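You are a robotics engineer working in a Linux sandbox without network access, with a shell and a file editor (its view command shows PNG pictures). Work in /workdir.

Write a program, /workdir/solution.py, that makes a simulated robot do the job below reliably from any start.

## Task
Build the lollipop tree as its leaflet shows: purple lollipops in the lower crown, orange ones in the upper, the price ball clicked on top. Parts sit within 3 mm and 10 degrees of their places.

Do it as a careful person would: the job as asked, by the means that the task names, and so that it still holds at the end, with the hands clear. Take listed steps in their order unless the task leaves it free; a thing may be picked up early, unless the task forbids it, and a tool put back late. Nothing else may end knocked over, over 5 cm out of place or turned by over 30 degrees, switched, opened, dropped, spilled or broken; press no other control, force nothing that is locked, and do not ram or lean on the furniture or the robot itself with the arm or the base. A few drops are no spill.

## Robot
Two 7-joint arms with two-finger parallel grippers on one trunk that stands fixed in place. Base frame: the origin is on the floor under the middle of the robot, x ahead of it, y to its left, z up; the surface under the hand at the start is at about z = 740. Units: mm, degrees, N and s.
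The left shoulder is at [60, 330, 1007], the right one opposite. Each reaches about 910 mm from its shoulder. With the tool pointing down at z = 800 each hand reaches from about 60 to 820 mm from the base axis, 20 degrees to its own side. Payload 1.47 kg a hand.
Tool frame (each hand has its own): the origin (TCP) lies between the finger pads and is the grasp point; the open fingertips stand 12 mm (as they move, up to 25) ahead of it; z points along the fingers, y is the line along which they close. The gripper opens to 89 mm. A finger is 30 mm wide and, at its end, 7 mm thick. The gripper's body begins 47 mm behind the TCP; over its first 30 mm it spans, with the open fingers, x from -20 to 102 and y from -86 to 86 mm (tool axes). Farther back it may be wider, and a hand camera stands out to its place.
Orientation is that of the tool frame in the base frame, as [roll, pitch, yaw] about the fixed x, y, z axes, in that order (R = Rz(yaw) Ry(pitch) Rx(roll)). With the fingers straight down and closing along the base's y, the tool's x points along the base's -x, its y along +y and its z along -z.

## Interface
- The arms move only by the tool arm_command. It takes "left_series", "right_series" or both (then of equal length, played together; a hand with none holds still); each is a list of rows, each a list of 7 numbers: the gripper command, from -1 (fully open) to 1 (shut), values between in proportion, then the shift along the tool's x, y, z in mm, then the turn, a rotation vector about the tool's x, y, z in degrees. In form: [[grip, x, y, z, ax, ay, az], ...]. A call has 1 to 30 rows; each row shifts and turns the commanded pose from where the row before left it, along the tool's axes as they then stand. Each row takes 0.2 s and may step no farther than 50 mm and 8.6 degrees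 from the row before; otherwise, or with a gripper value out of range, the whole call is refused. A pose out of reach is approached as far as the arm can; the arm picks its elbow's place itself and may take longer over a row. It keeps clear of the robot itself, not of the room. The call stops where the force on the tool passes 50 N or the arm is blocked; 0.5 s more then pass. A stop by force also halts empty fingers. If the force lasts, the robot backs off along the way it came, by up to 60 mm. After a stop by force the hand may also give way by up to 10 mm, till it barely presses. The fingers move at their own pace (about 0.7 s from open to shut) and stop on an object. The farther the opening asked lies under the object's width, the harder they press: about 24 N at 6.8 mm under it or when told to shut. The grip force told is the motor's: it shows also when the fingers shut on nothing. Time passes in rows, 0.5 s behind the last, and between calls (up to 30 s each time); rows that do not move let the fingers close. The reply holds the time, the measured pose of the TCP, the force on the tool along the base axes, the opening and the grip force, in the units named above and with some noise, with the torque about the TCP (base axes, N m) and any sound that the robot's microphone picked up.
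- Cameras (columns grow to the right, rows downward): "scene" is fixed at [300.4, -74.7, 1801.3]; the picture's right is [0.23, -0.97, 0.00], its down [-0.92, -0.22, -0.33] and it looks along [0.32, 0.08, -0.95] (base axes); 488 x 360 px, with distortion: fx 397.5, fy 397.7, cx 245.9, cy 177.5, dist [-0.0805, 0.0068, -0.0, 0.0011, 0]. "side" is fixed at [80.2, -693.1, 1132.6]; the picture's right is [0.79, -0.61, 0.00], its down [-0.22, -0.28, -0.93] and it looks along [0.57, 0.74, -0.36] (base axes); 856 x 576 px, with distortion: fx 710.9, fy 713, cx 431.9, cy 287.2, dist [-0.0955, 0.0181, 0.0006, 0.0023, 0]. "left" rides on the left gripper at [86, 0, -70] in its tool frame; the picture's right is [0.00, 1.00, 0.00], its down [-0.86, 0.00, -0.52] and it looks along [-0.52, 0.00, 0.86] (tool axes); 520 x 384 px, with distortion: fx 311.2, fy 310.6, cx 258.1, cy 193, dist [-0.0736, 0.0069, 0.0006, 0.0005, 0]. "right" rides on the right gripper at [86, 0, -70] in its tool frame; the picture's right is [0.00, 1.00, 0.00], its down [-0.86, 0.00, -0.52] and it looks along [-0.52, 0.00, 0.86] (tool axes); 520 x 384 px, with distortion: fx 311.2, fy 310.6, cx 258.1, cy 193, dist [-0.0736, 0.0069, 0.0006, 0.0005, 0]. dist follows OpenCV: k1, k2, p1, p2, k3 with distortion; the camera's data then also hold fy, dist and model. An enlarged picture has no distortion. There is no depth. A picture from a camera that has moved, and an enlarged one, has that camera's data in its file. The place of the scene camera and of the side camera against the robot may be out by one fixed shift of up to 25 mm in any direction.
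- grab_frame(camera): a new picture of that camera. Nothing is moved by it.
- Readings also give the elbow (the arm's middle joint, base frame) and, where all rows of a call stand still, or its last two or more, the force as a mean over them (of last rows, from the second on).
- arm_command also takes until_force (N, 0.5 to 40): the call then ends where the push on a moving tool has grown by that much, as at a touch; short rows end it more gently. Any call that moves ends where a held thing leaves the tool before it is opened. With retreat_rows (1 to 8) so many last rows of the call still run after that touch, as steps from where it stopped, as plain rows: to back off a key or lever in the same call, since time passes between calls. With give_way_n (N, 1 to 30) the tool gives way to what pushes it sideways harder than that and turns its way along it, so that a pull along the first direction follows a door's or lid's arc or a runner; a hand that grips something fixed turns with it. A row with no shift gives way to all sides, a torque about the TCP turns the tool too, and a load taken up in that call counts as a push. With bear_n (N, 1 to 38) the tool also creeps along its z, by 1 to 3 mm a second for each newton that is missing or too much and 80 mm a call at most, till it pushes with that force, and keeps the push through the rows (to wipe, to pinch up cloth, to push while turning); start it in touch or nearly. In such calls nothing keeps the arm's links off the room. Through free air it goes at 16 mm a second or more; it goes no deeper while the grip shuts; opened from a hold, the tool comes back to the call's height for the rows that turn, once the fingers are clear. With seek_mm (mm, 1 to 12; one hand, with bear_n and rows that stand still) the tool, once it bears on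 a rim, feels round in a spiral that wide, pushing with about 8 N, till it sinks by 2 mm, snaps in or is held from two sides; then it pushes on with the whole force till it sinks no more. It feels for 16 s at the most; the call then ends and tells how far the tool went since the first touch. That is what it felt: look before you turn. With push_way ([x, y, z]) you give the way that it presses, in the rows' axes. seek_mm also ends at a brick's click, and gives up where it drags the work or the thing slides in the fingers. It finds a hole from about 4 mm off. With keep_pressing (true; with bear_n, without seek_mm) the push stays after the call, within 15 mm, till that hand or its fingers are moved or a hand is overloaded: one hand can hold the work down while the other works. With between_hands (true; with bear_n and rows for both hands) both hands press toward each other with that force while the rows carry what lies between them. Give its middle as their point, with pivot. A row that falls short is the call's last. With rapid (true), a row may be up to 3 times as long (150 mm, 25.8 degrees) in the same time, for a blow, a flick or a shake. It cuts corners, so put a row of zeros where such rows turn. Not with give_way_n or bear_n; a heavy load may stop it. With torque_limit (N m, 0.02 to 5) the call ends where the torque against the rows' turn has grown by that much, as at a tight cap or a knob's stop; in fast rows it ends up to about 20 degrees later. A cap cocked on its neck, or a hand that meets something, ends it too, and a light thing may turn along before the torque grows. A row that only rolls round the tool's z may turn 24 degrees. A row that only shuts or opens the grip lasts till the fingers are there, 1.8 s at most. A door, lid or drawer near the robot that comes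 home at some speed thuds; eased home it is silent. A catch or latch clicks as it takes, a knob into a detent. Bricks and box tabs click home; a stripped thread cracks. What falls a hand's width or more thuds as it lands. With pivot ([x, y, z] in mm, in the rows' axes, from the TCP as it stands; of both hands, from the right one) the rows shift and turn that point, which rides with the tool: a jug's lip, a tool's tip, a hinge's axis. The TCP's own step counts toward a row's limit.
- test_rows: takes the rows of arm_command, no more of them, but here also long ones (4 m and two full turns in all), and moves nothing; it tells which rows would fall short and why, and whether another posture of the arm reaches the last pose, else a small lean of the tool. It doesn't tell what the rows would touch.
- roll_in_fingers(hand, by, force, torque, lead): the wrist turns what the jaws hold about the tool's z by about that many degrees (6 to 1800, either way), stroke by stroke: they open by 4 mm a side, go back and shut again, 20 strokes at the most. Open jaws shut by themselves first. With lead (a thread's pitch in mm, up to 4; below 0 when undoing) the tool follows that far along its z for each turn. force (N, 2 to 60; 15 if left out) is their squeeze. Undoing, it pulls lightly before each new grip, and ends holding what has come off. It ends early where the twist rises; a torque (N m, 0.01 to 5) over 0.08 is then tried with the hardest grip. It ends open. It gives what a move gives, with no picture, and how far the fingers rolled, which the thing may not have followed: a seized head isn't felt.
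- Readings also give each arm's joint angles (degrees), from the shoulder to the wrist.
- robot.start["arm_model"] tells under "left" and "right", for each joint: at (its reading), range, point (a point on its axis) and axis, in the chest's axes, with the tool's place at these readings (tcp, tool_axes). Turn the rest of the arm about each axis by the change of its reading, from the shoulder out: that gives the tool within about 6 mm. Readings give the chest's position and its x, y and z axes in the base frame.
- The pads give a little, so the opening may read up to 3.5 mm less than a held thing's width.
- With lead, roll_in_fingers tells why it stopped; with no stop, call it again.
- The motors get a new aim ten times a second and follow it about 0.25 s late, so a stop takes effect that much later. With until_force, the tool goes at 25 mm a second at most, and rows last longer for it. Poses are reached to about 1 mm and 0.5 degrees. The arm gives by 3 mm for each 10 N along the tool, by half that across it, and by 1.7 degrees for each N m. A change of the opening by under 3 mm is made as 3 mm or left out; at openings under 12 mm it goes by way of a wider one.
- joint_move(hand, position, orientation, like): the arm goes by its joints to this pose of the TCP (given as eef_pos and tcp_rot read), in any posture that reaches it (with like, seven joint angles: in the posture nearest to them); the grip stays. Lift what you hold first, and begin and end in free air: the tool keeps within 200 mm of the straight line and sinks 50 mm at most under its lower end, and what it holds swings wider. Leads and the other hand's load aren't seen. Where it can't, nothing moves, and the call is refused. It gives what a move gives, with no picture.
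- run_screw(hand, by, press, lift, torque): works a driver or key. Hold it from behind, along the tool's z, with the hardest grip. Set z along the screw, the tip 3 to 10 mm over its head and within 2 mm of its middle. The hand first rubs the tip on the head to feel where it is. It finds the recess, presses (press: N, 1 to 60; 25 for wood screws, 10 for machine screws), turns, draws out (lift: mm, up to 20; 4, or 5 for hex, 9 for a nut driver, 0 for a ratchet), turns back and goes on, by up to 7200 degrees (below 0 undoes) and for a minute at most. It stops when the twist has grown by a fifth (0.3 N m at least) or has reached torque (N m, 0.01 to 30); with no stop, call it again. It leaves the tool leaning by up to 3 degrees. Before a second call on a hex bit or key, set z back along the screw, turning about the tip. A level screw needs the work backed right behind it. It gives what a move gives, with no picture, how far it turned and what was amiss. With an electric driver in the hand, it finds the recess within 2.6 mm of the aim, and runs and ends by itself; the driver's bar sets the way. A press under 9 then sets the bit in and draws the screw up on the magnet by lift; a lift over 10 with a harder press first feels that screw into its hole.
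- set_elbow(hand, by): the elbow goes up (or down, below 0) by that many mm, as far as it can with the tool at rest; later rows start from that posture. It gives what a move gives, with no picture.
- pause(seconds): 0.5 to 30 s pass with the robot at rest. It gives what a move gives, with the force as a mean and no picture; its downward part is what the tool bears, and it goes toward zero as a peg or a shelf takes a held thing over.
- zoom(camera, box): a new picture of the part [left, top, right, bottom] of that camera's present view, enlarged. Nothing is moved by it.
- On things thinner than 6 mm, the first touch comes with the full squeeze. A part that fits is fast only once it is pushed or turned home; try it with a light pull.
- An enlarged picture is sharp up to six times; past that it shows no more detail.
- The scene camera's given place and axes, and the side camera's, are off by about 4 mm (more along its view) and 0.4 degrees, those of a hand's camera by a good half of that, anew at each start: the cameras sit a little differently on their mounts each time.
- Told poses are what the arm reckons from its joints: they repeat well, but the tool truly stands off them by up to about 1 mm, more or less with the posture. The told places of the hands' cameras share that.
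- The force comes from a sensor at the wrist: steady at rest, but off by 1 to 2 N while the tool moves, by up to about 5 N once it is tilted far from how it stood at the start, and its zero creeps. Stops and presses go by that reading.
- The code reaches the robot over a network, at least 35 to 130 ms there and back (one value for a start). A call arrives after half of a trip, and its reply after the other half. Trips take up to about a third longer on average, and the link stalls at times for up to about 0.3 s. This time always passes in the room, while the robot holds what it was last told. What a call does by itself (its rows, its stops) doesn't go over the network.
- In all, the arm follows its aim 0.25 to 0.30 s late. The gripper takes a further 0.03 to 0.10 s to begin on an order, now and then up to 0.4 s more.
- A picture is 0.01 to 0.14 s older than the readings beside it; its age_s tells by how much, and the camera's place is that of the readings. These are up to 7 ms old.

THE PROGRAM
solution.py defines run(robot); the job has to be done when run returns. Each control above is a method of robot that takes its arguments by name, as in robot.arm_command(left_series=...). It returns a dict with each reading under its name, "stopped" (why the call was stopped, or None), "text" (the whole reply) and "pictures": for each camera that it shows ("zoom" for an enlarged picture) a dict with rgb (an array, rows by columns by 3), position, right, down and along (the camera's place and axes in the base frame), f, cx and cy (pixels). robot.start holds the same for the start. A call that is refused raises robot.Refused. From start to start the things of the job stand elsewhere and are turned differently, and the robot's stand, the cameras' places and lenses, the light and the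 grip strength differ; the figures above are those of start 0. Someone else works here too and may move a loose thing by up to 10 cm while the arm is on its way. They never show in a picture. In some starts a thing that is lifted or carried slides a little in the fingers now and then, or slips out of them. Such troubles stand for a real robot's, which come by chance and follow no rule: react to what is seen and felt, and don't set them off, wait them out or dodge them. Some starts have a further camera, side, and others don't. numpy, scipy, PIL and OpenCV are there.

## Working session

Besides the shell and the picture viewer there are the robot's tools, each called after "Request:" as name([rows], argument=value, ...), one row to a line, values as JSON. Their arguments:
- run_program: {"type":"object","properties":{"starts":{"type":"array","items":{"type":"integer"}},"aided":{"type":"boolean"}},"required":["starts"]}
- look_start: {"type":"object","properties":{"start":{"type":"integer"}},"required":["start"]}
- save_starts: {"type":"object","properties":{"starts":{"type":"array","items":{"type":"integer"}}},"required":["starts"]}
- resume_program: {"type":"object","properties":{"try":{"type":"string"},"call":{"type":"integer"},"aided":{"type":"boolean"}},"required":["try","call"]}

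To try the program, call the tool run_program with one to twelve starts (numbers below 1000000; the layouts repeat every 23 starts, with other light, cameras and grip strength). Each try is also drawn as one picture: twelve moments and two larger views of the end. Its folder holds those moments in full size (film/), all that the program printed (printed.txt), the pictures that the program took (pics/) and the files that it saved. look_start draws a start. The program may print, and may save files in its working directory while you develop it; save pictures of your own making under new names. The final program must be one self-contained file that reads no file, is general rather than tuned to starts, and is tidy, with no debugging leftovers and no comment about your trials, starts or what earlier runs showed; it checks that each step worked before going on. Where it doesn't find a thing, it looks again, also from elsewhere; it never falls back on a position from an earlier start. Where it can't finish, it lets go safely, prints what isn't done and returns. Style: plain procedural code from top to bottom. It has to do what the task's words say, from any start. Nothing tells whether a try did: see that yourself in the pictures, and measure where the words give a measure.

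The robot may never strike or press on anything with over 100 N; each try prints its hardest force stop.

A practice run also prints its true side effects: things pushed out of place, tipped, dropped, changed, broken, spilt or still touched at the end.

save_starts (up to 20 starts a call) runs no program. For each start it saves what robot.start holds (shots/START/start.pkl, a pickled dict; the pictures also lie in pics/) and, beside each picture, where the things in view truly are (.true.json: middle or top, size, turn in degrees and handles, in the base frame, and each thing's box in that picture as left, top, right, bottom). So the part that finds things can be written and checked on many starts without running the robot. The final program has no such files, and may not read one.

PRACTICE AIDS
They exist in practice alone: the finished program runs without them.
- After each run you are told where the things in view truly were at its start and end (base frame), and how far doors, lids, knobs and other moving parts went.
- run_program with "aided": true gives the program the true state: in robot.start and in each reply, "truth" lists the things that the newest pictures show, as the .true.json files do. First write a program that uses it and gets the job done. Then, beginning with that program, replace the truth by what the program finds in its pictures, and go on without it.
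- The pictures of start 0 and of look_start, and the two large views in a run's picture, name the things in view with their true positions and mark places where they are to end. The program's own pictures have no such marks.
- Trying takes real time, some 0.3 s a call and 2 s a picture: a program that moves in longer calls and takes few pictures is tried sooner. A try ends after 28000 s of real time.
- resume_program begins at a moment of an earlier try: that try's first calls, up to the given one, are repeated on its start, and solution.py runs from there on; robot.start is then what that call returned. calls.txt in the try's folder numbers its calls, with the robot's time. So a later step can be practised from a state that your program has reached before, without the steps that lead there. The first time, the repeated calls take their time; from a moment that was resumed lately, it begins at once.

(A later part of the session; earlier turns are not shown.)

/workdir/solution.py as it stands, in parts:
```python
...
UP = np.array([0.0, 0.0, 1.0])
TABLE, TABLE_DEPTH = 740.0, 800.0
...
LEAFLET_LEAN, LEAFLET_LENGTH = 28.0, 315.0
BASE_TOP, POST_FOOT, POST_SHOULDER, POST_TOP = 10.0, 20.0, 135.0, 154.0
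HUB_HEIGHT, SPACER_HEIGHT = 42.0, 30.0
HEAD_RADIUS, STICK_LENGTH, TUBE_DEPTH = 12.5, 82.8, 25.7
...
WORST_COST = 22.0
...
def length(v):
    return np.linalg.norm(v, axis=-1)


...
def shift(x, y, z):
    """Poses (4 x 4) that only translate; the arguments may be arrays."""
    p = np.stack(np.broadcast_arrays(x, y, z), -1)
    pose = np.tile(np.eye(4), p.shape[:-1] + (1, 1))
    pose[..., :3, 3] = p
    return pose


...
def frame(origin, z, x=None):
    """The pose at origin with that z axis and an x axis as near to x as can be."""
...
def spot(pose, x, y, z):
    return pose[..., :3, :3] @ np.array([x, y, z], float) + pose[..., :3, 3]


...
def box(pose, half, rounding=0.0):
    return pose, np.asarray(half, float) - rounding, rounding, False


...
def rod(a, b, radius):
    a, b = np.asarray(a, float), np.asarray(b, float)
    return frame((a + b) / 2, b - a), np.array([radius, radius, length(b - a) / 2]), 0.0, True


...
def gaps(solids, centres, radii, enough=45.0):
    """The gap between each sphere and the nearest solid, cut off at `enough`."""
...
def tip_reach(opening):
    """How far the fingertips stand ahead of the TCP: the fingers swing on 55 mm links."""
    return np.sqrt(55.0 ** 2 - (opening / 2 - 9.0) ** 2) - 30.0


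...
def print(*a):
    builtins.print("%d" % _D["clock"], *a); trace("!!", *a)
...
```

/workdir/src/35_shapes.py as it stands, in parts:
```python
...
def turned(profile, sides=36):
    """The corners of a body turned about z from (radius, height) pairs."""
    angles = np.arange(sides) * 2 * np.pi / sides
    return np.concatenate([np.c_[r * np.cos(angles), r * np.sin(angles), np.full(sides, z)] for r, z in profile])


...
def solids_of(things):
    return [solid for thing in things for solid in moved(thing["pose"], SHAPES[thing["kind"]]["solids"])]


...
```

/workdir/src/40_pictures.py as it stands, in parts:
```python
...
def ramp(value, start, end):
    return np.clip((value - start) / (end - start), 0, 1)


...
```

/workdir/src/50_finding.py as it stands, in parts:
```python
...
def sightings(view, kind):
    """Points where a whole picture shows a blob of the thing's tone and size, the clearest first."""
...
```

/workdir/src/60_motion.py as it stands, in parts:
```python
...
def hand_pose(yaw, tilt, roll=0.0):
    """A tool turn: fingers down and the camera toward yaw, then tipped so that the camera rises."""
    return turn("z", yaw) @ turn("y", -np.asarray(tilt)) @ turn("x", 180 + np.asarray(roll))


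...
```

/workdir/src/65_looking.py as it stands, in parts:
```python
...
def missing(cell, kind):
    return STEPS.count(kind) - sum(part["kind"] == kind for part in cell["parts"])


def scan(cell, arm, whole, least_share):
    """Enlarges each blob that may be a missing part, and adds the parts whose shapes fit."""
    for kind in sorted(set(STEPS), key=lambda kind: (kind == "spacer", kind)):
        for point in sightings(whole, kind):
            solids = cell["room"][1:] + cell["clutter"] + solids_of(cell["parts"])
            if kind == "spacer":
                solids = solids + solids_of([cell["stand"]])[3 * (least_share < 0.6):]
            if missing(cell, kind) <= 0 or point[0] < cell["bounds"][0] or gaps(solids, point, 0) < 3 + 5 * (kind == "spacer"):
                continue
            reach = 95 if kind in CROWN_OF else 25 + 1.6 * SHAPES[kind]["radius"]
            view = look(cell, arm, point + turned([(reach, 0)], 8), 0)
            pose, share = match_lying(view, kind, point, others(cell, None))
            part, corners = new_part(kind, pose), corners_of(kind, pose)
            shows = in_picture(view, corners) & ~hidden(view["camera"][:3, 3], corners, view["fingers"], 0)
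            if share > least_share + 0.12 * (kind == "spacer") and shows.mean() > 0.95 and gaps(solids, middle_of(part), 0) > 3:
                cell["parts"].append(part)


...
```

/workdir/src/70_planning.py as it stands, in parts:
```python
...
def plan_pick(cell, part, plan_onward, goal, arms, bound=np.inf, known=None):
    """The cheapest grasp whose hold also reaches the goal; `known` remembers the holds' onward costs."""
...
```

```bash
cd /workdir && cat src/80_steps.py src/90_run.py
```

```text
# ---------------------------------------------------------------- taking and laying down

def confirm(cell, arm, part):
    """Measures a loose part from close by, and its neighbours with it."""
    kind = part["kind"]
    view = look(cell, arm, corners_of(kind, part["pose"]), 20)
    found = [match(view, kind, part["pose"][None], lying_spread(kind), others(cell, part))]
    if found[0][1] < 0.7:
        found.append(match_lying(view, kind, middle_of(part), others(cell, part)))
    pose, share = max(found, key=lambda entry: entry[1])
    trace("confirm", kind, share, pose[:3, 3] - part["pose"][:3, 3], view=view, show=[(kind, pose)])  # dev
    if share < 0.45:
        lose(cell, part, "isn't where it was")
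    part["pose"] = pose
    for other in loose_parts(cell):
        if other is not part and in_picture(view, corners_of(other["kind"], other["pose"])).all():
            pose, share = fit([view], other["kind"], other["pose"], lying_spread(other["kind"]), others(cell, other))
            other["pose"] = pose if share > 0.7 else other["pose"]


def measure_hold(cell, arm, free=True):
    """Finds how the load truly sits in the fingers, searching ever wider; tells whether it was made out."""
    kind, tool, pose = arm["load"]["kind"], arm["tool"], arm["tool"] @ arm["hold"]
    for border, slides, enough in ((16, (0, 5), 0.55), (60, (0, 5, 14), 0.4)):
        view = look(cell, arm, corners_of(kind, pose), border)
        best, share = match_held(view, kind, pose, tool, slides, solids_of(tree_things(cell)), free)
        trace("hold", share, (inv(tool) @ best)[:3, 3] - arm["hold"][:3, 3], angle_between(best[:3, 2], pose[:3, 2]), view=view, show=[(kind, best)], prior=pose, tool=tool)  # dev
        if share > enough:
            arm["hold"] = inv(tool) @ best
            return True
    return False


def close_on(cell, plan):
    """Goes down from the hover and grips the part."""
    arm, part = plan["arm"], plan["part"]
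    hover, above, grasp = plan["path"]
    trace("pick", describe(plan))  # dev
    set_opening(cell, arm, plan["opening"])
    glide(cell, arm, [(hover, 20), (above, 15)])
    reply = glide(cell, arm, [(shift(0, 0, 22) @ grasp, 5), (shift(0, 0, 4) @ grasp, 2.5), (grasp, 1.3)], until_force=5)
    if reply["stopped"] and length(arm["tool"][:3, 3] - grasp[:3, 3]) > 3:
        glide(cell, arm, [(above, 10), (hover, 20)])
        raise RuntimeError("the fingers met something beside the %s" % part["kind"])
    set_opening(cell, arm, 0)
    if not max(plan["width"] - 5, 0.4) < arm["opening"] < plan["width"] + 4:
        let_go(cell, arm, plan["opening"], [above, hover])
        raise RuntimeError("the fingers didn't close on the %s" % part["kind"])
    arm.update({"load": part, "hold": inv(arm["tool"]) @ part["pose"], "held width": plan["width"]})


def hover_over(cell, plan):
    """Takes the hand over the plan's part and looks again; returns a like plan for where the part truly lies."""
    arm, part = plan["arm"], plan["part"]
    part["tries"] += 1
    park(cell, other_arm(cell, arm))
    set_opening(cell, arm, 60)
    for _ in range(3):
        travel(cell, arm, plan["joints"])
        confirm(cell, arm, part)
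        plan = (plan_nudge(cell, part, [arm]) if "aside" in plan
                else plan_pick(cell, part, plan["onward"], plan["goal"], [arm], plan["cost"] + 10))
        if plan is None:
            raise RuntimeError("the %s can't be taken as planned" % part["kind"])
        if posture_change(arm["joints"], plan["joints"]).max() < 25:
            return plan
    travel(cell, arm, plan["joints"])
    return plan


def pick(cell, plan):
    """Grips the part, lifts it and measures it in the fingers."""
    plan = hover_over(cell, plan)
    hover, above, grasp = plan["path"]
    close_on(cell, plan)
    glide(cell, plan["arm"], [(shift(0, 0, 6) @ grasp, 3), (above, 9), (hover, 18)])
    measure_hold(cell, plan["arm"])


def nudge(cell, plan):
    """Touches the part's top with the shut fingers and rolls it aside."""
    plan = hover_over(cell, plan)
    arm, (hover, above, touch) = plan["arm"], plan["path"]
    set_opening(cell, arm, 0)
    glide(cell, arm, [(hover, 20), (above, 15)])
    glide(cell, arm, [(shift(0, 0, 6) @ touch, 4), (shift(0, 0, -5) @ touch, 0.8)], until_force=2.5)
    pressed = shift(0, 0, -1.5) @ arm["aim"]
    glide(cell, arm, [(pressed, 1), (shift(*32 * plan["aside"]) @ pressed, 2)], until_force=8)
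    trace("nudged", arm["tool"][:3, 3] - touch[:3, 3], arm["force"])  # dev
    glide(cell, arm, [(shift(0, 0, 32) @ arm["aim"], 8), (hover, 18)])
    set_opening(cell, arm, 60)
    confirm(cell, arm, plan["part"])


def let_go(cell, arm, opening, way_out):
    if arm["load"]:
        arm["load"]["pose"], arm["load"] = arm["tool"] @ arm["hold"], None
    set_opening(cell, arm, opening)
    glide(cell, arm, zip(way_out, (8, 18)))


def lay_down(cell, arm, spots):
    """Sets the load down gently on the table."""
    part, width = arm["load"], arm["held width"]
    plan = (plan_laying(cell, arm, part, arm["hold"], width, spots)
            or plan_laying(cell, arm, part, arm["hold"], width, any_spots(cell, arm)))
    if plan is None:
        raise RuntimeError("there is no place to lay the %s down" % part["kind"])
    travel(cell, arm, plan[1])
    hover, above, tool = approach((plan[2] @ inv(arm["hold"]))[None])[0]
    trace("lay", plan[0], plan[2][:3, 3])  # dev
    glide(cell, arm, [(above, 15)])
    glide(cell, arm, [(shift(0, 0, 12) @ tool, 4), (tool, 1.2)], until_force=4)
    let_go(cell, arm, width + RELEASE_GAP, [above, hover])
    set_opening(cell, arm, 60)
    confirm(cell, arm, part)


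# ---------------------------------------------------------------- building in

def views_at_tree(cell, arm, kind, pose):
    """Enlarged views of a part at the tree by both cameras, each set true on a crown or the stand.

    There are none if neither camera sees the tree where it is known to stand.
    """
    crowns = seated(cell, "narrow crown") + seated(cell, "wide crown")
    anchors = sorted(crowns, key=lambda crown: crown["kind"] != CROWN_OF.get(kind)) + [cell["stand"]]
    focus = place(cell["stand"]["pose"], turned([(10, 100), (10, POST_TOP)], 4))
    focus = np.r_[corners_of(anchors[0]["kind"], anchors[0]["pose"]) if crowns else focus, corners_of(kind, pose)]
    views, anchored = [], False
    for viewer in (arm, other_arm(cell, arm)):
        view = look(cell, viewer, focus)
        if viewer is not arm:
            view["fingers"] += moved(arm["tool"], finger_solids(arm["opening"])) + arm_solids(arm, arm["joints"])[:-1]
        for anchor in anchors:
            blockers = others(cell, anchor) + moved(pose, SHAPES[kind]["solids"])
            spread = SEATED_SPREAD[:3] + [0.05] * 3 if anchor is cell["stand"] else SEATED_SPREAD
            seen, share = fit([view], anchor["kind"], anchor["pose"], spread, blockers)
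            trace(" anchor", viewer["name"], anchor["kind"], share, seen[:3, 3] - anchor["pose"][:3, 3], angle_between(seen[:3, 0], anchor["pose"][:3, 0]), view=view, show=[(anchor["kind"], seen, blockers)])  # dev
            if share > 0.5:
                view["camera"], anchored = anchor["pose"] @ inv(seen) @ view["camera"], True
                break
        if share > 0.5 or viewer is arm:
            views.append(view)
    return views if anchored else []


def sight_load(cell, arm):
    """The load's pose as it is seen against the tree, or None if the tree isn't seen."""
    kind, pose = arm["load"]["kind"], arm["tool"] @ arm["hold"]
    views = views_at_tree(cell, arm, kind, pose)
    if not views:
        return None
    pose = views[0]["camera"] @ inv(views[0]["told"] @ arm["mount"]) @ pose
    seen, share = fit(views, kind, pose, [1.2, 1.2, 1.2, 1, 1, 1], others(cell, None), reach=2.5, pool=max)
    trace(" sight", share, spot(seen, 0, 0, nose_of(kind)[0]) - spot(pose, 0, 0, nose_of(kind)[0]), angle_between(seen[:3, 2], pose[:3, 2]), angle_between(seen[:3, 0], pose[:3, 0]), view=views, show=[(kind, seen, others(cell, None))], prior=pose)  # dev
    return seen if share > 0.45 else pose


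def sight_seat(cell, arm, kind, seat):
    """The pose of a part that sits in the seat or part of the way in, or None if none is seen there."""
    nose, depth = nose_of(kind)
    views, blockers = views_at_tree(cell, arm, kind, seat), others(cell, None)
    if not views:
        return None
    pivot, lean = [0, 0, nose + 10], 4.0 if kind in CROWN_OF else 0.5
    poses = variants(seat, seat @ shift(*pivot), [0], [0], np.arange(0, depth, 1.5), span(1.5 * lean, 2) * (lean > 1),
                     span(1.5 * lean, 2) * (lean > 1), span(36 * (kind not in ROUND), 4))
    home = poses[length(spot(poses, *pivot) - spot(seat, *pivot)) < 1]
    found = [fit(views, kind, pose, [0.5, 0.5, 1, lean, lean, 3], blockers, seat, pivot=pivot, pool=max)
             for pose in (seat, best_match(views, kind, home), best_match(views, kind, poses))]
    pose, share = found[np.argmax([evidence(views, kind, one, blockers) for one, _ in found] - np.array([0, 2, 12]))]
    trace(" seat seen", share, spot(inv(seat) @ pose, *pivot) - pivot, angle_between(pose[:3, 2], seat[:3, 2]), view=views, show=[(kind, pose, blockers)], prior=seat)  # dev
    return pose if share > 0.45 else None


def before_seat(pose, seat, kind):
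    """The pose right before the seat; a round part is turned about its axis as little as may be."""
    if kind in ROUND:
        seat = frame(seat[:3, 3], seat[:3, 2], pose[:3, 0])
    return seat @ shift(0, 0, nose_of(kind)[1] + ENTRY_GAP)


def line_up(cell, arm, seat):
    """Brings the load right before its seat, by sight; returns its pose there, or None."""
    kind = arm["load"]["kind"]
    ends = [[0, 0, nose_of(kind)[0]], [0, 0, nose_of(kind)[0] + 40]]
    for _ in range(5):
        pose = sight_load(cell, arm)
        if pose is None:
            break
        goal, hold = before_seat(pose, seat, kind), inv(arm["tool"]) @ pose
        miss = length(place(goal, ends) - place(pose, ends)).max()
        trace(" miss", spot(inv(goal) @ pose, *ends[0]) - ends[0], miss)  # dev
        glide(cell, arm, [(goal @ inv(pose) @ arm["aim"], 6)])
        if miss < 1.5:
            return arm["tool"] @ hold
        measure_hold(cell, arm)
    return None


def push_in(cell, arm, pose, seat):
    """Slides the load along its seat's axis, slowly at the mouth and at the end, till it bears or clicks.

    Returns how far it then stands out of its seat.
    """
    part, hold, unloaded = arm["load"], inv(arm["tool"]) @ pose, arm["force"]
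    depth, out = nose_of(part["kind"])[1], (inv(seat) @ pose)[2, 3]
    if part["kind"] in CROWN_OF:
        legs = [(5, [(depth - 6, 1.3), (4, 2.5), (-7, 1.0)])]
    elif part["kind"] == "price ball":
        legs = [(9, [(2, 1.3)])] + [(30, [(to, 1.0)]) for to in (-8, -12, -16, -20, -24, -28, -32)]
    else:
        legs = [(8, [(depth - 29, 1.8)]), (15, [(6, 3.5), (-6, 1.3)])]
    start = shift(*-out * seat[:3, 2]) @ arm["aim"]
    for force, stretches in legs:
        way = [(shift(*to * seat[:3, 2]) @ start, step) for to, step in stretches if to < out]
        if way:
            reply = glide(cell, arm, way, until_force=force)
            part["clicked"] = any(sound in (reply.get("heard") or "") for sound in ("snap", "click"))
            if reply["stopped"] or part["clicked"] or length(arm["force"] - unloaded) > 28:
                break
    trace(" pushed", (inv(seat) @ arm["tool"] @ hold)[:3, 3], arm["force"])  # dev
    firmly = length(arm["force"] - unloaded) > 25
    if length(arm["aim"][:3, 3] - arm["tool"][:3, 3]) > 1:
        glide(cell, arm, [(arm["tool"], 3)])
    before = arm["hold"]
    measure_hold(cell, arm, free=False)
    out = (inv(seat) @ arm["tool"] @ (hold + arm["hold"] - before))[2, 3]
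    part["clicked"] |= firmly and out < 1.5
    return out


def press_home(cell, part, seat):
    """Grips a part that stands proud of its seat and pushes it in; returns the arm that did."""
    plan = plan_pick(cell, part, plan_pressing, seat, cell["arms"].values())
    if plan is None:
        raise RuntimeError("the %s can't be pressed home" % part["kind"])
    arm, (hover, above, _) = plan["arm"], plan["path"]
    park(cell, other_arm(cell, arm))
    travel(cell, arm, plan["joints"])
    close_on(cell, plan)
    push_in(cell, arm, part["pose"], seat)
    let_go(cell, arm, plan["width"] + RELEASE_GAP, [above, hover])
    return arm


def check_seat(cell, arm, part, seat):
    """Looks whether the part is at its seat. One that stands proud is pressed home; a ring that hangs stays loose."""
    kind = part["kind"]
    for _ in range(3):
        cell["parts"] = [other for other in cell["parts"] if other is not part]
        pose = sight_seat(cell, arm, kind, seat)
        if pose is None:
            return False
        out = (inv(seat) @ pose)[2, 3]
        part.update(pose=pose, seated=kind in ROUND or out < nose_of(kind)[1] - 25)
        cell["parts"].append(part)
        if not part["seated"] or (out < 2.2 and (part["clicked"] or kind != "price ball")):
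            return True
        arm = press_home(cell, part, seat)
    raise RuntimeError("the %s isn't seen to go home" % kind)


def build_in(cell, arm):
    """Takes the load to the next seat and puts it in; tells whether the hold allowed that."""
    part, width = arm["load"], arm["held width"]
    kind = part["kind"]
    depth, offsets = nose_of(kind)[1], [0, 0, 1, -1, 2, -2]
    for _ in range(10):
        plan = plan_seating(cell, arm, part, arm["hold"], width, next_seat(cell, kind))
        if plan is None or not offsets:
            return False
        _, joints, seat = plan
        trace("seat", plan[0], joints)  # dev
        travel(cell, arm, joints)
        hover, planned = arm["aim"], arm["hold"]
        if not measure_hold(cell, arm) and kind not in TUBES:
            return False
        if length((arm["hold"] - planned) @ [0, 0, -80, 1]) > 6:
            continue
        sightline = unit(spot(inv(seat) @ arm["tool"], *CAMERA_PLACE) * [1, 1, 0])
        offset = shift(*2.5 * offsets[0] * sightline) if kind in ROUND else turn("z", 7 * offsets[0])
        pose = line_up(cell, arm, seat @ offset)
        if pose is None:
            glide(cell, arm, [(hover, 10)])
            sight_stand(cell, other_arm(cell, arm))
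            park(cell, other_arm(cell, arm))
            continue
        entry = arm["aim"]
        out = push_in(cell, arm, pose, seat)
        trace(" out", out)  # dev
        if (-3.5 if kind in CROWN_OF else -6) < out < (3.5 if kind in ROUND else depth - 31):
            let_go(cell, arm, width + RELEASE_GAP, [shift(*24 * seat[:3, 2]) @ arm["aim"], hover])
            found = check_seat(cell, arm, part, seat)
            trace_truth(cell, part, seat)  # dev
            if not found:
                lose(cell, part, "isn't seen in its seat")
            return True
        offsets.pop(0)
        glide(cell, arm, [(entry, 4), (hover, 10)])
    return False


def recover(cell, kind):
    """Finds the parts that have gone missing: on the tree, if one was lost near it, or on the table."""
    if cell["lost at"] is not None and length((cell["lost at"] - middle_of(cell["stand"]))[:2]) < 130:
        for arm in cell["arms"].values():
            if missing(cell, kind):
                sight_stand(cell, arm)
                check_seat(cell, arm, new_part(kind, None), next_seat(cell, kind))
    find_parts(cell, STEPS)


def do_step(cell, kind):
    """Does the next thing toward building in a part of this kind."""
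    arm = next((arm for arm in cell["arms"].values() if arm["load"]), None)
    if arm is None:
        if cell["lost at"] is not None or all(part["kind"] != kind for part in loose_parts(cell)):
            return recover(cell, kind)
        plan = plan_step(cell, kind)
        if plan is None:
            trace("NOPLAN", kind, dump=cell)  # dev
            raise RuntimeError("no %s can be taken" % kind)
        trace("PLAN", kind, describe(plan), dump=cell)  # dev
        if "aside" in plan:
            return nudge(cell, plan)
        pick(cell, plan)
        arm = plan["arm"]
        if plan["onward"] is plan_laying:
            return lay_down(cell, arm, plan["goal"])
    if arm["load"]["kind"] != kind or not build_in(cell, arm):
        lay_down(cell, arm, handy_spots(cell, arm["load"]))


# ---------------------------------------------------------------- the job

def new_cell(robot):
    """What is known at the start. Till the room has been seen, the arms stay close to the shoulders."""
    cell = {"robot": robot, "arms": {}, "room": wall_solids(200, 1000, -530, 530), "clutter": [], "parts": [],
            "stand": None, "lost at": None, "holds": {}}
    for hand in ("left", "right"):
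        cell["arms"][hand] = {**arm_links(robot.start, hand), "name": hand, "mount": np.eye(4),
                              "table colour": None, "grip": -1.0, "load": None, "refused": [], "shunned": []}
    take_readings(cell, robot.start)
    for arm in cell["arms"].values():
        arm["aim"] = arm["tool"]
        choose_home(cell, arm)
    return cell


def steps_left(cell):
    return [kind for number, kind in enumerate(STEPS) if STEPS[:number].count(kind) >= len(seated(cell, kind))]


def inspect(cell):
    """Looks at the finished tree from above: the ball and every lollipop have to be in their seats still."""
    arm = min(cell["arms"].values(), key=lambda arm: length(arm["shoulder"] - middle_of(cell["stand"])))
    sight_stand(cell, arm)
    for part in [part for part in cell["parts"] if part["kind"] in ROUND]:
        go_above(cell, arm, cell["stand"]["pose"][:3, 3], 400)
        if not check_seat(cell, arm, part, seat_of(cell, part)):
            lose(cell, part, "is no longer seen in its seat")


def withdraw(cell):
    """Lays down what a hand still holds, and takes both hands away from the table."""
    for arm in sorted(cell["arms"].values(), key=lambda arm: not arm["load"]):
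        try:
            if arm["load"]:
                lay_down(cell, arm, any_spots(cell, arm))
            park(cell, arm)
        except (RuntimeError, cell["robot"].Refused) as trouble:
            print("While withdrawing:", trouble)


def run(robot):
    robot = dev_wrap(robot)  # dev
    cell = new_cell(robot)
    surveyed = inspected = False
    fewest, tries = len(STEPS), 0
    while not inspected and tries < 9:
        try:
            if not surveyed:
                survey(cell)
                surveyed = True
            elif steps_left(cell):
                do_step(cell, steps_left(cell)[0])
            else:
                inspect(cell)
                inspected = True
        except (RuntimeError, robot.Refused) as trouble:
            print("Trying again:", trouble)
        tries = 0 if len(steps_left(cell)) < fewest else tries + 1
        fewest = min(fewest, len(steps_left(cell)))
    withdraw(cell)
    trace_end(cell)  # dev
    if inspected:
        print("The tree is built.")
    else:
        print("Not done:", ", ".join(steps_left(cell) or ["the last check of the tree"]))
```

```bash
cd /workdir; cat > final.sh <<'EOF'
#!/bin/sh
cd /workdir && cat src/*.py | grep -v '# dev$' > solution.py && python3 -c "import ast;ast.parse(open('solution.py').read())" && wc -l solution.py
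EOF
chmod +x final.sh; ./final.sh; grep -n 'trace\|describe\|dev_' solution.py; awk 'length>125{print FILENAME": "FNR": "length}' solution.py
python3 - <<'EOF'
import ast,re,collections
src=open('/workdir/solution.py').read()
t=ast.parse(src)
names=collections.Counter(n.id for n in ast.walk(t) if isinstance(n,ast.Name) and isinstance(n.ctx,ast.Load))
for n in t.body:
    if isinstance(n,ast.FunctionDef) and names[n.name]==0: print('unused fn',n.name)
    if isinstance(n,ast.Assign):
        for x in ast.walk(n.targets[0]):
            if isinstance(x,ast.Name) and names[x.id]==0: print('unused const',x.id)
for f in ast.walk(t):
    if isinstance(f,ast.FunctionDef):
        loads={n.id for n in ast.walk(f) if isinstance(n,ast.Name) and isinstance(n.ctx,ast.Load)}
        st={n.id for n in ast.walk(f) if isinstance(n,ast.Name) and isinstance(n.ctx,ast.Store)}|{a.arg for a in f.args.args}
        u=st-loads-{'_'}
        if u: print(f.name,u)
EOF
```

```text
1966 solution.py
solution.py: 1237: 127
solution.py: 1244: 128
plan_pressing {'arm'}
```

```bash
cd /workdir && awk 'length>120{print FILENAME": "FNR": "length": "$0}' src/*.py | grep -v '# dev$'
```

```text
src/35_shapes.py: 43: 121:             "solids": [rod([0, 0, 0], [0, 0, HUB_HEIGHT], 15)] + [rod(t[:3, 3], spot(t, 0, 0, -29.4), 6) for t in tubes],
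src/35_shapes.py: 68: 121:                       (turned([(17.3, 4), (17.3, -4)], 12), "pale", 0.4), (turned([(8, -21), (8, -28)], 8), "red", 0.5)],
src/35_shapes.py: 101: 123:             "solids": [rod([0, 0, 0], [0, 0, 8], 66), rod([0, 0, 0], [0, 0, BASE_TOP], 63), rod([0, 0, 0], [0, 0, 16], 30),
src/40_pictures.py: 21: 121:             "pale": ramp(blueness, 0.76, 1.02) * ramp(saturation, 0.35, 0.25), "dull": ramp(saturation, 0.5, 0.38)}[tone]
src/50_finding.py: 232: 121:         return places[off & (places < low)].max(initial=places[0]), places[off & (places > high)].min(initial=places[-1])
src/50_finding.py: 256: 124:         slabs.append(box(foot @ shift(100, 0, LEAFLET_LENGTH / 2), [100, length(last - first) / 2 + 5, LEAFLET_LENGTH / 2]))
src/50_finding.py: 278: 121:     return [box(shift(front + 940, 0, TABLE - 50), [1000, 2000, 50]), box(shift(back + 500, 0, 1000), [500, 2000, 1000]),
src/60_motion.py: 98: 122:     steps = [UP * up + inward * back for up, back in ((50, 10), (120, 35), (210, 70), (110, 150), (300, 150), (200, -60))]
src/65_looking.py: 117: 127:             if missing(cell, kind) <= 0 or point[0] < cell["bounds"][0] or gaps(solids, point, 0) < 3 + 5 * (kind == "spacer"):
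src/65_looking.py: 124: 128:             if share > least_share + 0.12 * (kind == "spacer") and shows.mean() > 0.95 and gaps(solids, middle_of(part), 0) > 3:
src/70_planning.py: 230: 123:                 plan = plan_pick(cell, dict(part, pose=pose), plan_seating, seat, cell["arms"].values(), WORST_COST, known)
src/70_planning.py: 269: 123:     tools = (frame(head, UP, aside) @ shift(offset, 0, HEAD_RADIUS) @ hand_pose(yaw, 0, roll) @ shift(0, 0, -tip_reach(0)))
```

```bash
cd /workdir && python3 - <<'EOF'
def sub(f,a,b):
    s=open('src/'+f).read(); assert s.count(a)==1,(f,a,s.count(a)); open('src/'+f,'w').write(s.replace(a,b))
sub('35_shapes.py','''            "solids": [rod([0, 0, 0], [0, 0, HUB_HEIGHT], 15)] + [rod(t[:3, 3], spot(t, 0, 0, -29.4), 6) for t in tubes],
''','''            "solids": [rod([0, 0, 0], HUB_HEIGHT * UP, 15)] + [rod(t[:3, 3], spot(t, 0, 0, -29.4), 6) for t in tubes],
''')
sub('35_shapes.py','''"pale", 0.4), (turned([(8, -21), (8, -28)], 8), "red", 0.5)],''','''"pale", 0.4),
                      (turned([(8, -21), (8, -28)], 8), "red", 0.5)],''')
sub('35_shapes.py','''            "solids": [rod([0, 0, 0], [0, 0, 8], 66), rod([0, 0, 0], [0, 0, BASE_TOP], 63), rod([0, 0, 0], [0, 0, 16], 30),
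                       rod([0, 0, 0], [0, 0, 70], 6.5), rod([0, 0, 70], [0, 0, POST_SHOULDER], 6.5),
                       rod([0, 0, POST_SHOULDER], [0, 0, POST_TOP], 4)]}''','''            "solids": [rod(low * UP, high * UP, radius) for low, high, radius in
                       ((0, 8, 66), (0, BASE_TOP, 63), (0, 16, 30), (0, 70, 6.5), (70, POST_SHOULDER, 6.5),
                        (POST_SHOULDER, POST_TOP, 4))]}''')
sub('40_pictures.py','''ramp(saturation, 0.35, 0.25), "dull": ramp(saturation, 0.5, 0.38)}[tone]''','''ramp(saturation, 0.35, 0.25),
            "dull": ramp(saturation, 0.5, 0.38)}[tone]''')
sub('50_finding.py','''        return places[off & (places < low)].max(initial=places[0]), places[off & (places > high)].min(initial=places[-1])''','''        return (places[off & (places < low)].max(initial=places[0]),
                places[off & (places > high)].min(initial=places[-1]))''')
sub('50_finding.py','''        slabs.append(box(foot @ shift(100, 0, LEAFLET_LENGTH / 2), [100, length(last - first) / 2 + 5, LEAFLET_LENGTH / 2]))''','''        half = [100, length(last - first) / 2 + 5, LEAFLET_LENGTH / 2]
        slabs.append(box(foot @ shift(half[0], 0, half[2]), half))''')
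sub('50_finding.py','''    return [box(shift(front + 940, 0, TABLE - 50), [1000, 2000, 50]), box(shift(back + 500, 0, 1000), [500, 2000, 1000]),
            box(shift(0, left + 500, 1000), [2000, 500, 1000]), box(shift(0, right - 500, 1000), [2000, 500, 1000])]''','''    return [box(shift(front + 940, 0, TABLE - 50), [1000, 2000, 50]),
            box(shift(back + 500, 0, 1000), [500, 2000, 1000]),
            box(shift(0, left + 500, 1000), [2000, 500, 1000]),
            box(shift(0, right - 500, 1000), [2000, 500, 1000])]''')
sub('60_motion.py','''    steps = [UP * up + inward * back for up, back in ((50, 10), (120, 35), (210, 70), (110, 150), (300, 150), (200, -60))]''','''    steps = [UP * up + inward * back
             for up, back in ((50, 10), (120, 35), (210, 70), (110, 150), (300, 150), (200, -60))]''')
sub('65_looking.py','''        for point in sightings(whole, kind):
            solids = cell["room"][1:] + cell["clutter"] + solids_of(cell["parts"])
            if kind == "spacer":
                solids = solids + solids_of([cell["stand"]])[3 * (least_share < 0.6):]
            if missing(cell, kind) <= 0 or point[0] < cell["bounds"][0] or gaps(solids, point, 0) < 3 + 5 * (kind == "spacer"):
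                continue''','''        colourless = kind == "spacer"
        for point in sightings(whole, kind):
            solids = cell["room"][1:] + cell["clutter"] + solids_of(cell["parts"])
            if colourless:
                solids = solids + solids_of([cell["stand"]])[3 * (least_share < 0.6):]
            if missing(cell, kind) <= 0 or point[0] < cell["bounds"][0] or gaps(solids, point, 0) < 3 + 5 * colourless:
                continue''')
sub('65_looking.py','''least_share + 0.12 * (kind == "spacer") and shows''','''least_share + 0.12 * colourless and shows''')
sub('70_planning.py','''                plan = plan_pick(cell, dict(part, pose=pose), plan_seating, seat, cell["arms"].values(), WORST_COST, known)''','''                plan = plan_pick(cell, dict(part, pose=pose), plan_seating, seat, arms, WORST_COST, known)''')
sub('70_planning.py','''    kind = part["kind"]
    seat, poses, costs, known = next_seat''','''    kind, arms = part["kind"], cell["arms"].values()
    seat, poses, costs, known = next_seat''')
sub('70_planning.py','''    tools = (frame(head, UP, aside) @ shift(offset, 0, HEAD_RADIUS) @ hand_pose(yaw, 0, roll) @ shift(0, 0, -tip_reach(0)))''','''    tips = frame(head, UP, aside) @ shift(offset, 0, HEAD_RADIUS) @ hand_pose(yaw, 0, roll)
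    tools = tips @ shift(0, 0, -tip_reach(0))''')
EOF
./final.sh; awk 'length>120{print FILENAME": "FNR": "length}' solution.py; cp solution.py old/final_1.py
```

```text
1975 solution.py
```

Request:
run_program(starts=[12,13,14,15])

```text
start 12: the program ran to its end; ended at 712 s after 518 calls; force stops 0; side effects: none; picture: runs/020_start12/film.png
truly, at the start (base frame, mm): black tree stand middle [543.0, -37.0, 817.0], turned -130.0 degrees; wide crown middle [711.0, -16.0, 761.0], turned -170.0 degrees; lollipop middle [329.0, 122.0, 748.0], turned -51.0 degrees; lollipop middle [473.0, 299.0, 748.0], turned -2.0 degrees; lollipop middle [600.0, 181.0, 748.0], turned 168.0 degrees; lollipop middle [712.0, -299.0, 748.0], turned 55.0 degrees; lollipop middle [343.0, -128.0, 748.0], turned -22.0 degrees; narrow crown middle [717.0, -195.0, 761.0], turned -57.0 degrees; lollipop middle [692.0, 341.0, 748.0], turned -130.0 degrees; lollipop middle [775.0, 286.0, 748.0], turned -176.0 degrees; lollipop middle [434.0, -390.0, 748.0], turned -44.0 degrees; lollipop middle [423.0, -265.0, 748.0], turned -46.0 degrees; lollipop middle [834.0, -348.0, 748.0], turned 152.0 degrees; white spacer middle [699.0, 73.0, 755.0], turned 142.0 degrees; red price ball middle [702.0, -111.0, 764.0], turned -86.0 degrees; wooden lollipop rack middle [540.0, 205.0, 756.0], turned -90.0 degrees
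truly, at the end (base frame, mm): black tree stand middle [543.0, -37.0, 817.0], turned -130.0 degrees; wide crown middle [540.0, -35.0, 781.0], turned 156.0 degrees; lollipop middle [573.0, -88.0, 805.0], turned 105.0 degrees; lollipop middle [601.0, -24.0, 805.0], turned 11.0 degrees; lollipop middle [549.0, 22.0, 805.0], turned 140.0 degrees; lollipop middle [490.0, -13.0, 805.0], turned -174.0 degrees; lollipop middle [505.0, -81.0, 805.0], turned 104.0 degrees; narrow crown middle [542.0, -34.0, 853.0], turned -60.0 degrees; lollipop middle [570.0, -7.0, 883.0], turned -14.0 degrees; lollipop middle [524.0, -3.0, 883.0], turned -21.0 degrees; lollipop middle [540.0, -76.0, 883.0], turned 0.0 degrees; lollipop middle [580.0, -52.0, 883.0], turned 61.0 degrees; lollipop middle [505.0, -45.0, 883.0], turned 151.0 degrees; white spacer middle [544.0, -37.0, 817.0], turned 12.0 degrees; red price ball middle [543.0, -37.0, 906.0], turned -85.0 degrees; wooden lollipop rack middle [540.0, 205.0, 756.0], turned -90.0 degrees
The tree is built.

start 13: the program ran to its end; ended at 720 s after 526 calls; force stops 0; side effects: none; picture: runs/020_start13/film.png
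truly, at the start (base frame, mm): black tree stand middle [542.0, -15.0, 817.0], turned -179.0 degrees; wide crown middle [736.0, 255.0, 761.0], turned 65.0 degrees; lollipop middle [473.0, 153.0, 748.0], turned -114.0 degrees; lollipop middle [549.0, 431.0, 748.0], turned -49.0 degrees; lollipop middle [510.0, 237.0, 748.0], turned 179.0 degrees; lollipop middle [459.0, -276.0, 748.0], turned -11.0 degrees; lollipop middle [697.0, -48.0, 748.0], turned -81.0 degrees; narrow crown middle [744.0, -179.0, 761.0], turned 86.0 degrees; lollipop middle [712.0, 41.0, 748.0], turned 123.0 degrees; lollipop middle [695.0, 116.0, 748.0], turned -153.0 degrees; lollipop middle [742.0, -85.0, 748.0], turned -31.0 degrees; lollipop middle [805.0, -367.0, 748.0], turned -163.0 degrees; lollipop middle [413.0, -89.0, 748.0], turned 36.0 degrees; white spacer middle [795.0, 35.0, 755.0], turned 79.0 degrees; red price ball middle [716.0, -256.0, 764.0], turned 121.0 degrees; wooden lollipop rack middle [590.0, 255.0, 756.0], turned -90.0 degrees
truly, at the end (base frame, mm): black tree stand middle [542.0, -15.0, 817.0], turned -179.0 degrees; wide crown middle [539.0, -15.0, 781.0], turned -179.0 degrees; lollipop middle [591.0, -48.0, 805.0], turned 161.0 degrees; lollipop middle [590.0, 21.0, 805.0], turned 53.0 degrees; lollipop middle [526.0, -71.0, 805.0], turned 89.0 degrees; lollipop middle [523.0, 41.0, 805.0], turned 125.0 degrees; lollipop middle [484.0, -16.0, 805.0], turned 31.0 degrees; narrow crown middle [544.0, -17.0, 853.0], turned 107.0 degrees; lollipop middle [511.0, 9.0, 883.0], turned 129.0 degrees; lollipop middle [554.0, -52.0, 883.0], turned 22.0 degrees; lollipop middle [555.0, 23.0, 883.0], turned 10.0 degrees; lollipop middle [510.0, -37.0, 883.0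], turned -158.0 degrees; lollipop middle [582.0, -15.0, 883.0], turned 95.0 degrees; white spacer middle [543.0, -15.0, 817.0], turned 109.0 degrees; red price ball middle [542.0, -15.0, 906.0], turned -19.0 degrees; wooden lollipop rack middle [590.0, 255.0, 756.0], turned -90.0 degrees
Trying again: the fingers didn't close on the narrow crown
Trying again: the narrow crown isn't where it was
The tree is built.

start 14: the program ran to its end; ended at 748 s after 526 calls; force stops 0; side effects: none; picture: runs/020_start14/film.png
truly, at the start (base frame, mm): black tree stand middle [663.0, 75.0, 817.0], turned -106.0 degrees; wide crown middle [706.0, 239.0, 761.0], turned 157.0 degrees; lollipop middle [600.0, 512.0, 748.0], turned -42.0 degrees; lollipop middle [452.0, -30.0, 748.0], turned 146.0 degrees; lollipop middle [620.0, 386.0, 748.0], turned 23.0 degrees; lollipop middle [652.0, -84.0, 748.0], turned 134.0 degrees; lollipop middle [672.0, -341.0, 748.0], turned -42.0 degrees; narrow crown middle [335.0, -174.0, 761.0], turned -20.0 degrees; lollipop middle [749.0, 380.0, 748.0], turned 90.0 degrees; lollipop middle [509.0, 48.0, 748.0], turned 101.0 degrees; lollipop middle [419.0, 140.0, 748.0], turned 104.0 degrees; lollipop middle [453.0, -208.0, 748.0], turned 133.0 degrees; lollipop middle [450.0, -110.0, 748.0], turned 80.0 degrees; white spacer middle [507.0, 110.0, 755.0], turned 119.0 degrees; red price ball middle [834.0, -264.0, 764.0], turned 44.0 degrees; wooden lollipop rack middle [540.0, -185.0, 756.0], turned -90.0 degrees
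truly, at the end (base frame, mm): black tree stand middle [663.0, 75.0, 817.0], turned -106.0 degrees; wide crown middle [659.0, 75.0, 781.0], turned -177.0 degrees; lollipop middle [709.0, 113.0, 805.0], turned 10.0 degrees; lollipop middle [713.0, 43.0, 805.0], turned 177.0 degrees; lollipop middle [648.0, 18.0, 805.0], turned 105.0 degrees; lollipop middle [604.0, 72.0, 805.0], turned 179.0 degrees; lollipop middle [642.0, 130.0, 805.0], turned 124.0 degrees; narrow crown middle [661.0, 73.0, 853.0], turned 39.0 degrees; lollipop middle [633.0, 50.0, 883.0], turned 150.0 degrees; lollipop middle [630.0, 96.0, 883.0], turned 82.0 degrees; lollipop middle [702.0, 77.0, 883.0], turned 98.0 degrees; lollipop middle [673.0, 113.0, 883.0], turned 160.0 degrees; lollipop middle [677.0, 38.0, 883.0], turned 23.0 degrees; white spacer middle [663.0, 75.0, 817.0], turned 39.0 degrees; red price ball middle [663.0, 75.0, 906.0], turned 76.0 degrees; wooden lollipop rack middle [540.0, 305.0, 756.0], turned -90.0 degrees
The tree is built.

start 15: the program ran to its end; ended at 658 s after 507 calls; force stops 0; side effects: none; picture: runs/020_start15/film.png
truly, at the start (base frame, mm): black tree stand middle [672.0, -123.0, 817.0], turned -92.0 degrees; wide crown middle [439.0, 359.0, 761.0], turned -91.0 degrees; lollipop middle [451.0, 78.0, 748.0], turned -94.0 degrees; lollipop middle [723.0, 259.0, 748.0], turned 160.0 degrees; lollipop middle [679.0, 20.0, 748.0], turned 178.0 degrees; lollipop middle [473.0, -53.0, 748.0], turned -124.0 degrees; lollipop middle [403.0, -384.0, 748.0], turned 107.0 degrees; narrow crown middle [638.0, -281.0, 761.0], turned -87.0 degrees; lollipop middle [469.0, 211.0, 748.0], turned 1.0 degrees; lollipop middle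 [615.0, 205.0, 748.0], turned 111.0 degrees; lollipop middle [571.0, -37.0, 748.0], turned -163.0 degrees; lollipop middle [444.0, -245.0, 748.0], turned 170.0 degrees; lollipop middle [761.0, -256.0, 752.0], turned -56.0 degrees; white spacer middle [623.0, 109.0, 755.0], turned 131.0 degrees; red price ball middle [742.0, -364.0, 764.0], turned 172.0 degrees; wooden lollipop rack middle [540.0, 205.0, 756.0], turned -90.0 degrees
truly, at the end (base frame, mm): black tree stand middle [672.0, -123.0, 817.0], turned -92.0 degrees; wide crown middle [676.0, -125.0, 781.0], turned -26.0 degrees; lollipop middle [725.0, -149.0, 805.0], turned 138.0 degrees; lollipop middle [645.0, -70.0, 805.0], turned 147.0 degrees; lollipop middle [663.0, -181.0, 805.0], turned 66.0 degrees; lollipop middle [713.0, -80.0, 805.0], turned 61.0 degrees; lollipop middle [614.0, -133.0, 805.0], turned -155.0 degrees; narrow crown middle [672.0, -120.0, 853.0], turned -98.0 degrees; lollipop middle [678.0, -84.0, 883.0], turned 168.0 degrees; lollipop middle [645.0, -151.0, 883.0], turned 96.0 degrees; lollipop middle [711.0, -116.0, 883.0], turned 96.0 degrees; lollipop middle [637.0, -105.0, 883.0], turned 101.0 degrees; lollipop middle [690.0, -158.0, 883.0], turned 180.0 degrees; white spacer middle [672.0, -123.0, 817.0], turned -26.0 degrees; red price ball middle [672.0, -123.0, 906.0], turned -165.0 degrees; wooden lollipop rack middle [540.0, 205.0, 756.0], turned -90.0 degrees
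The tree is built.
```

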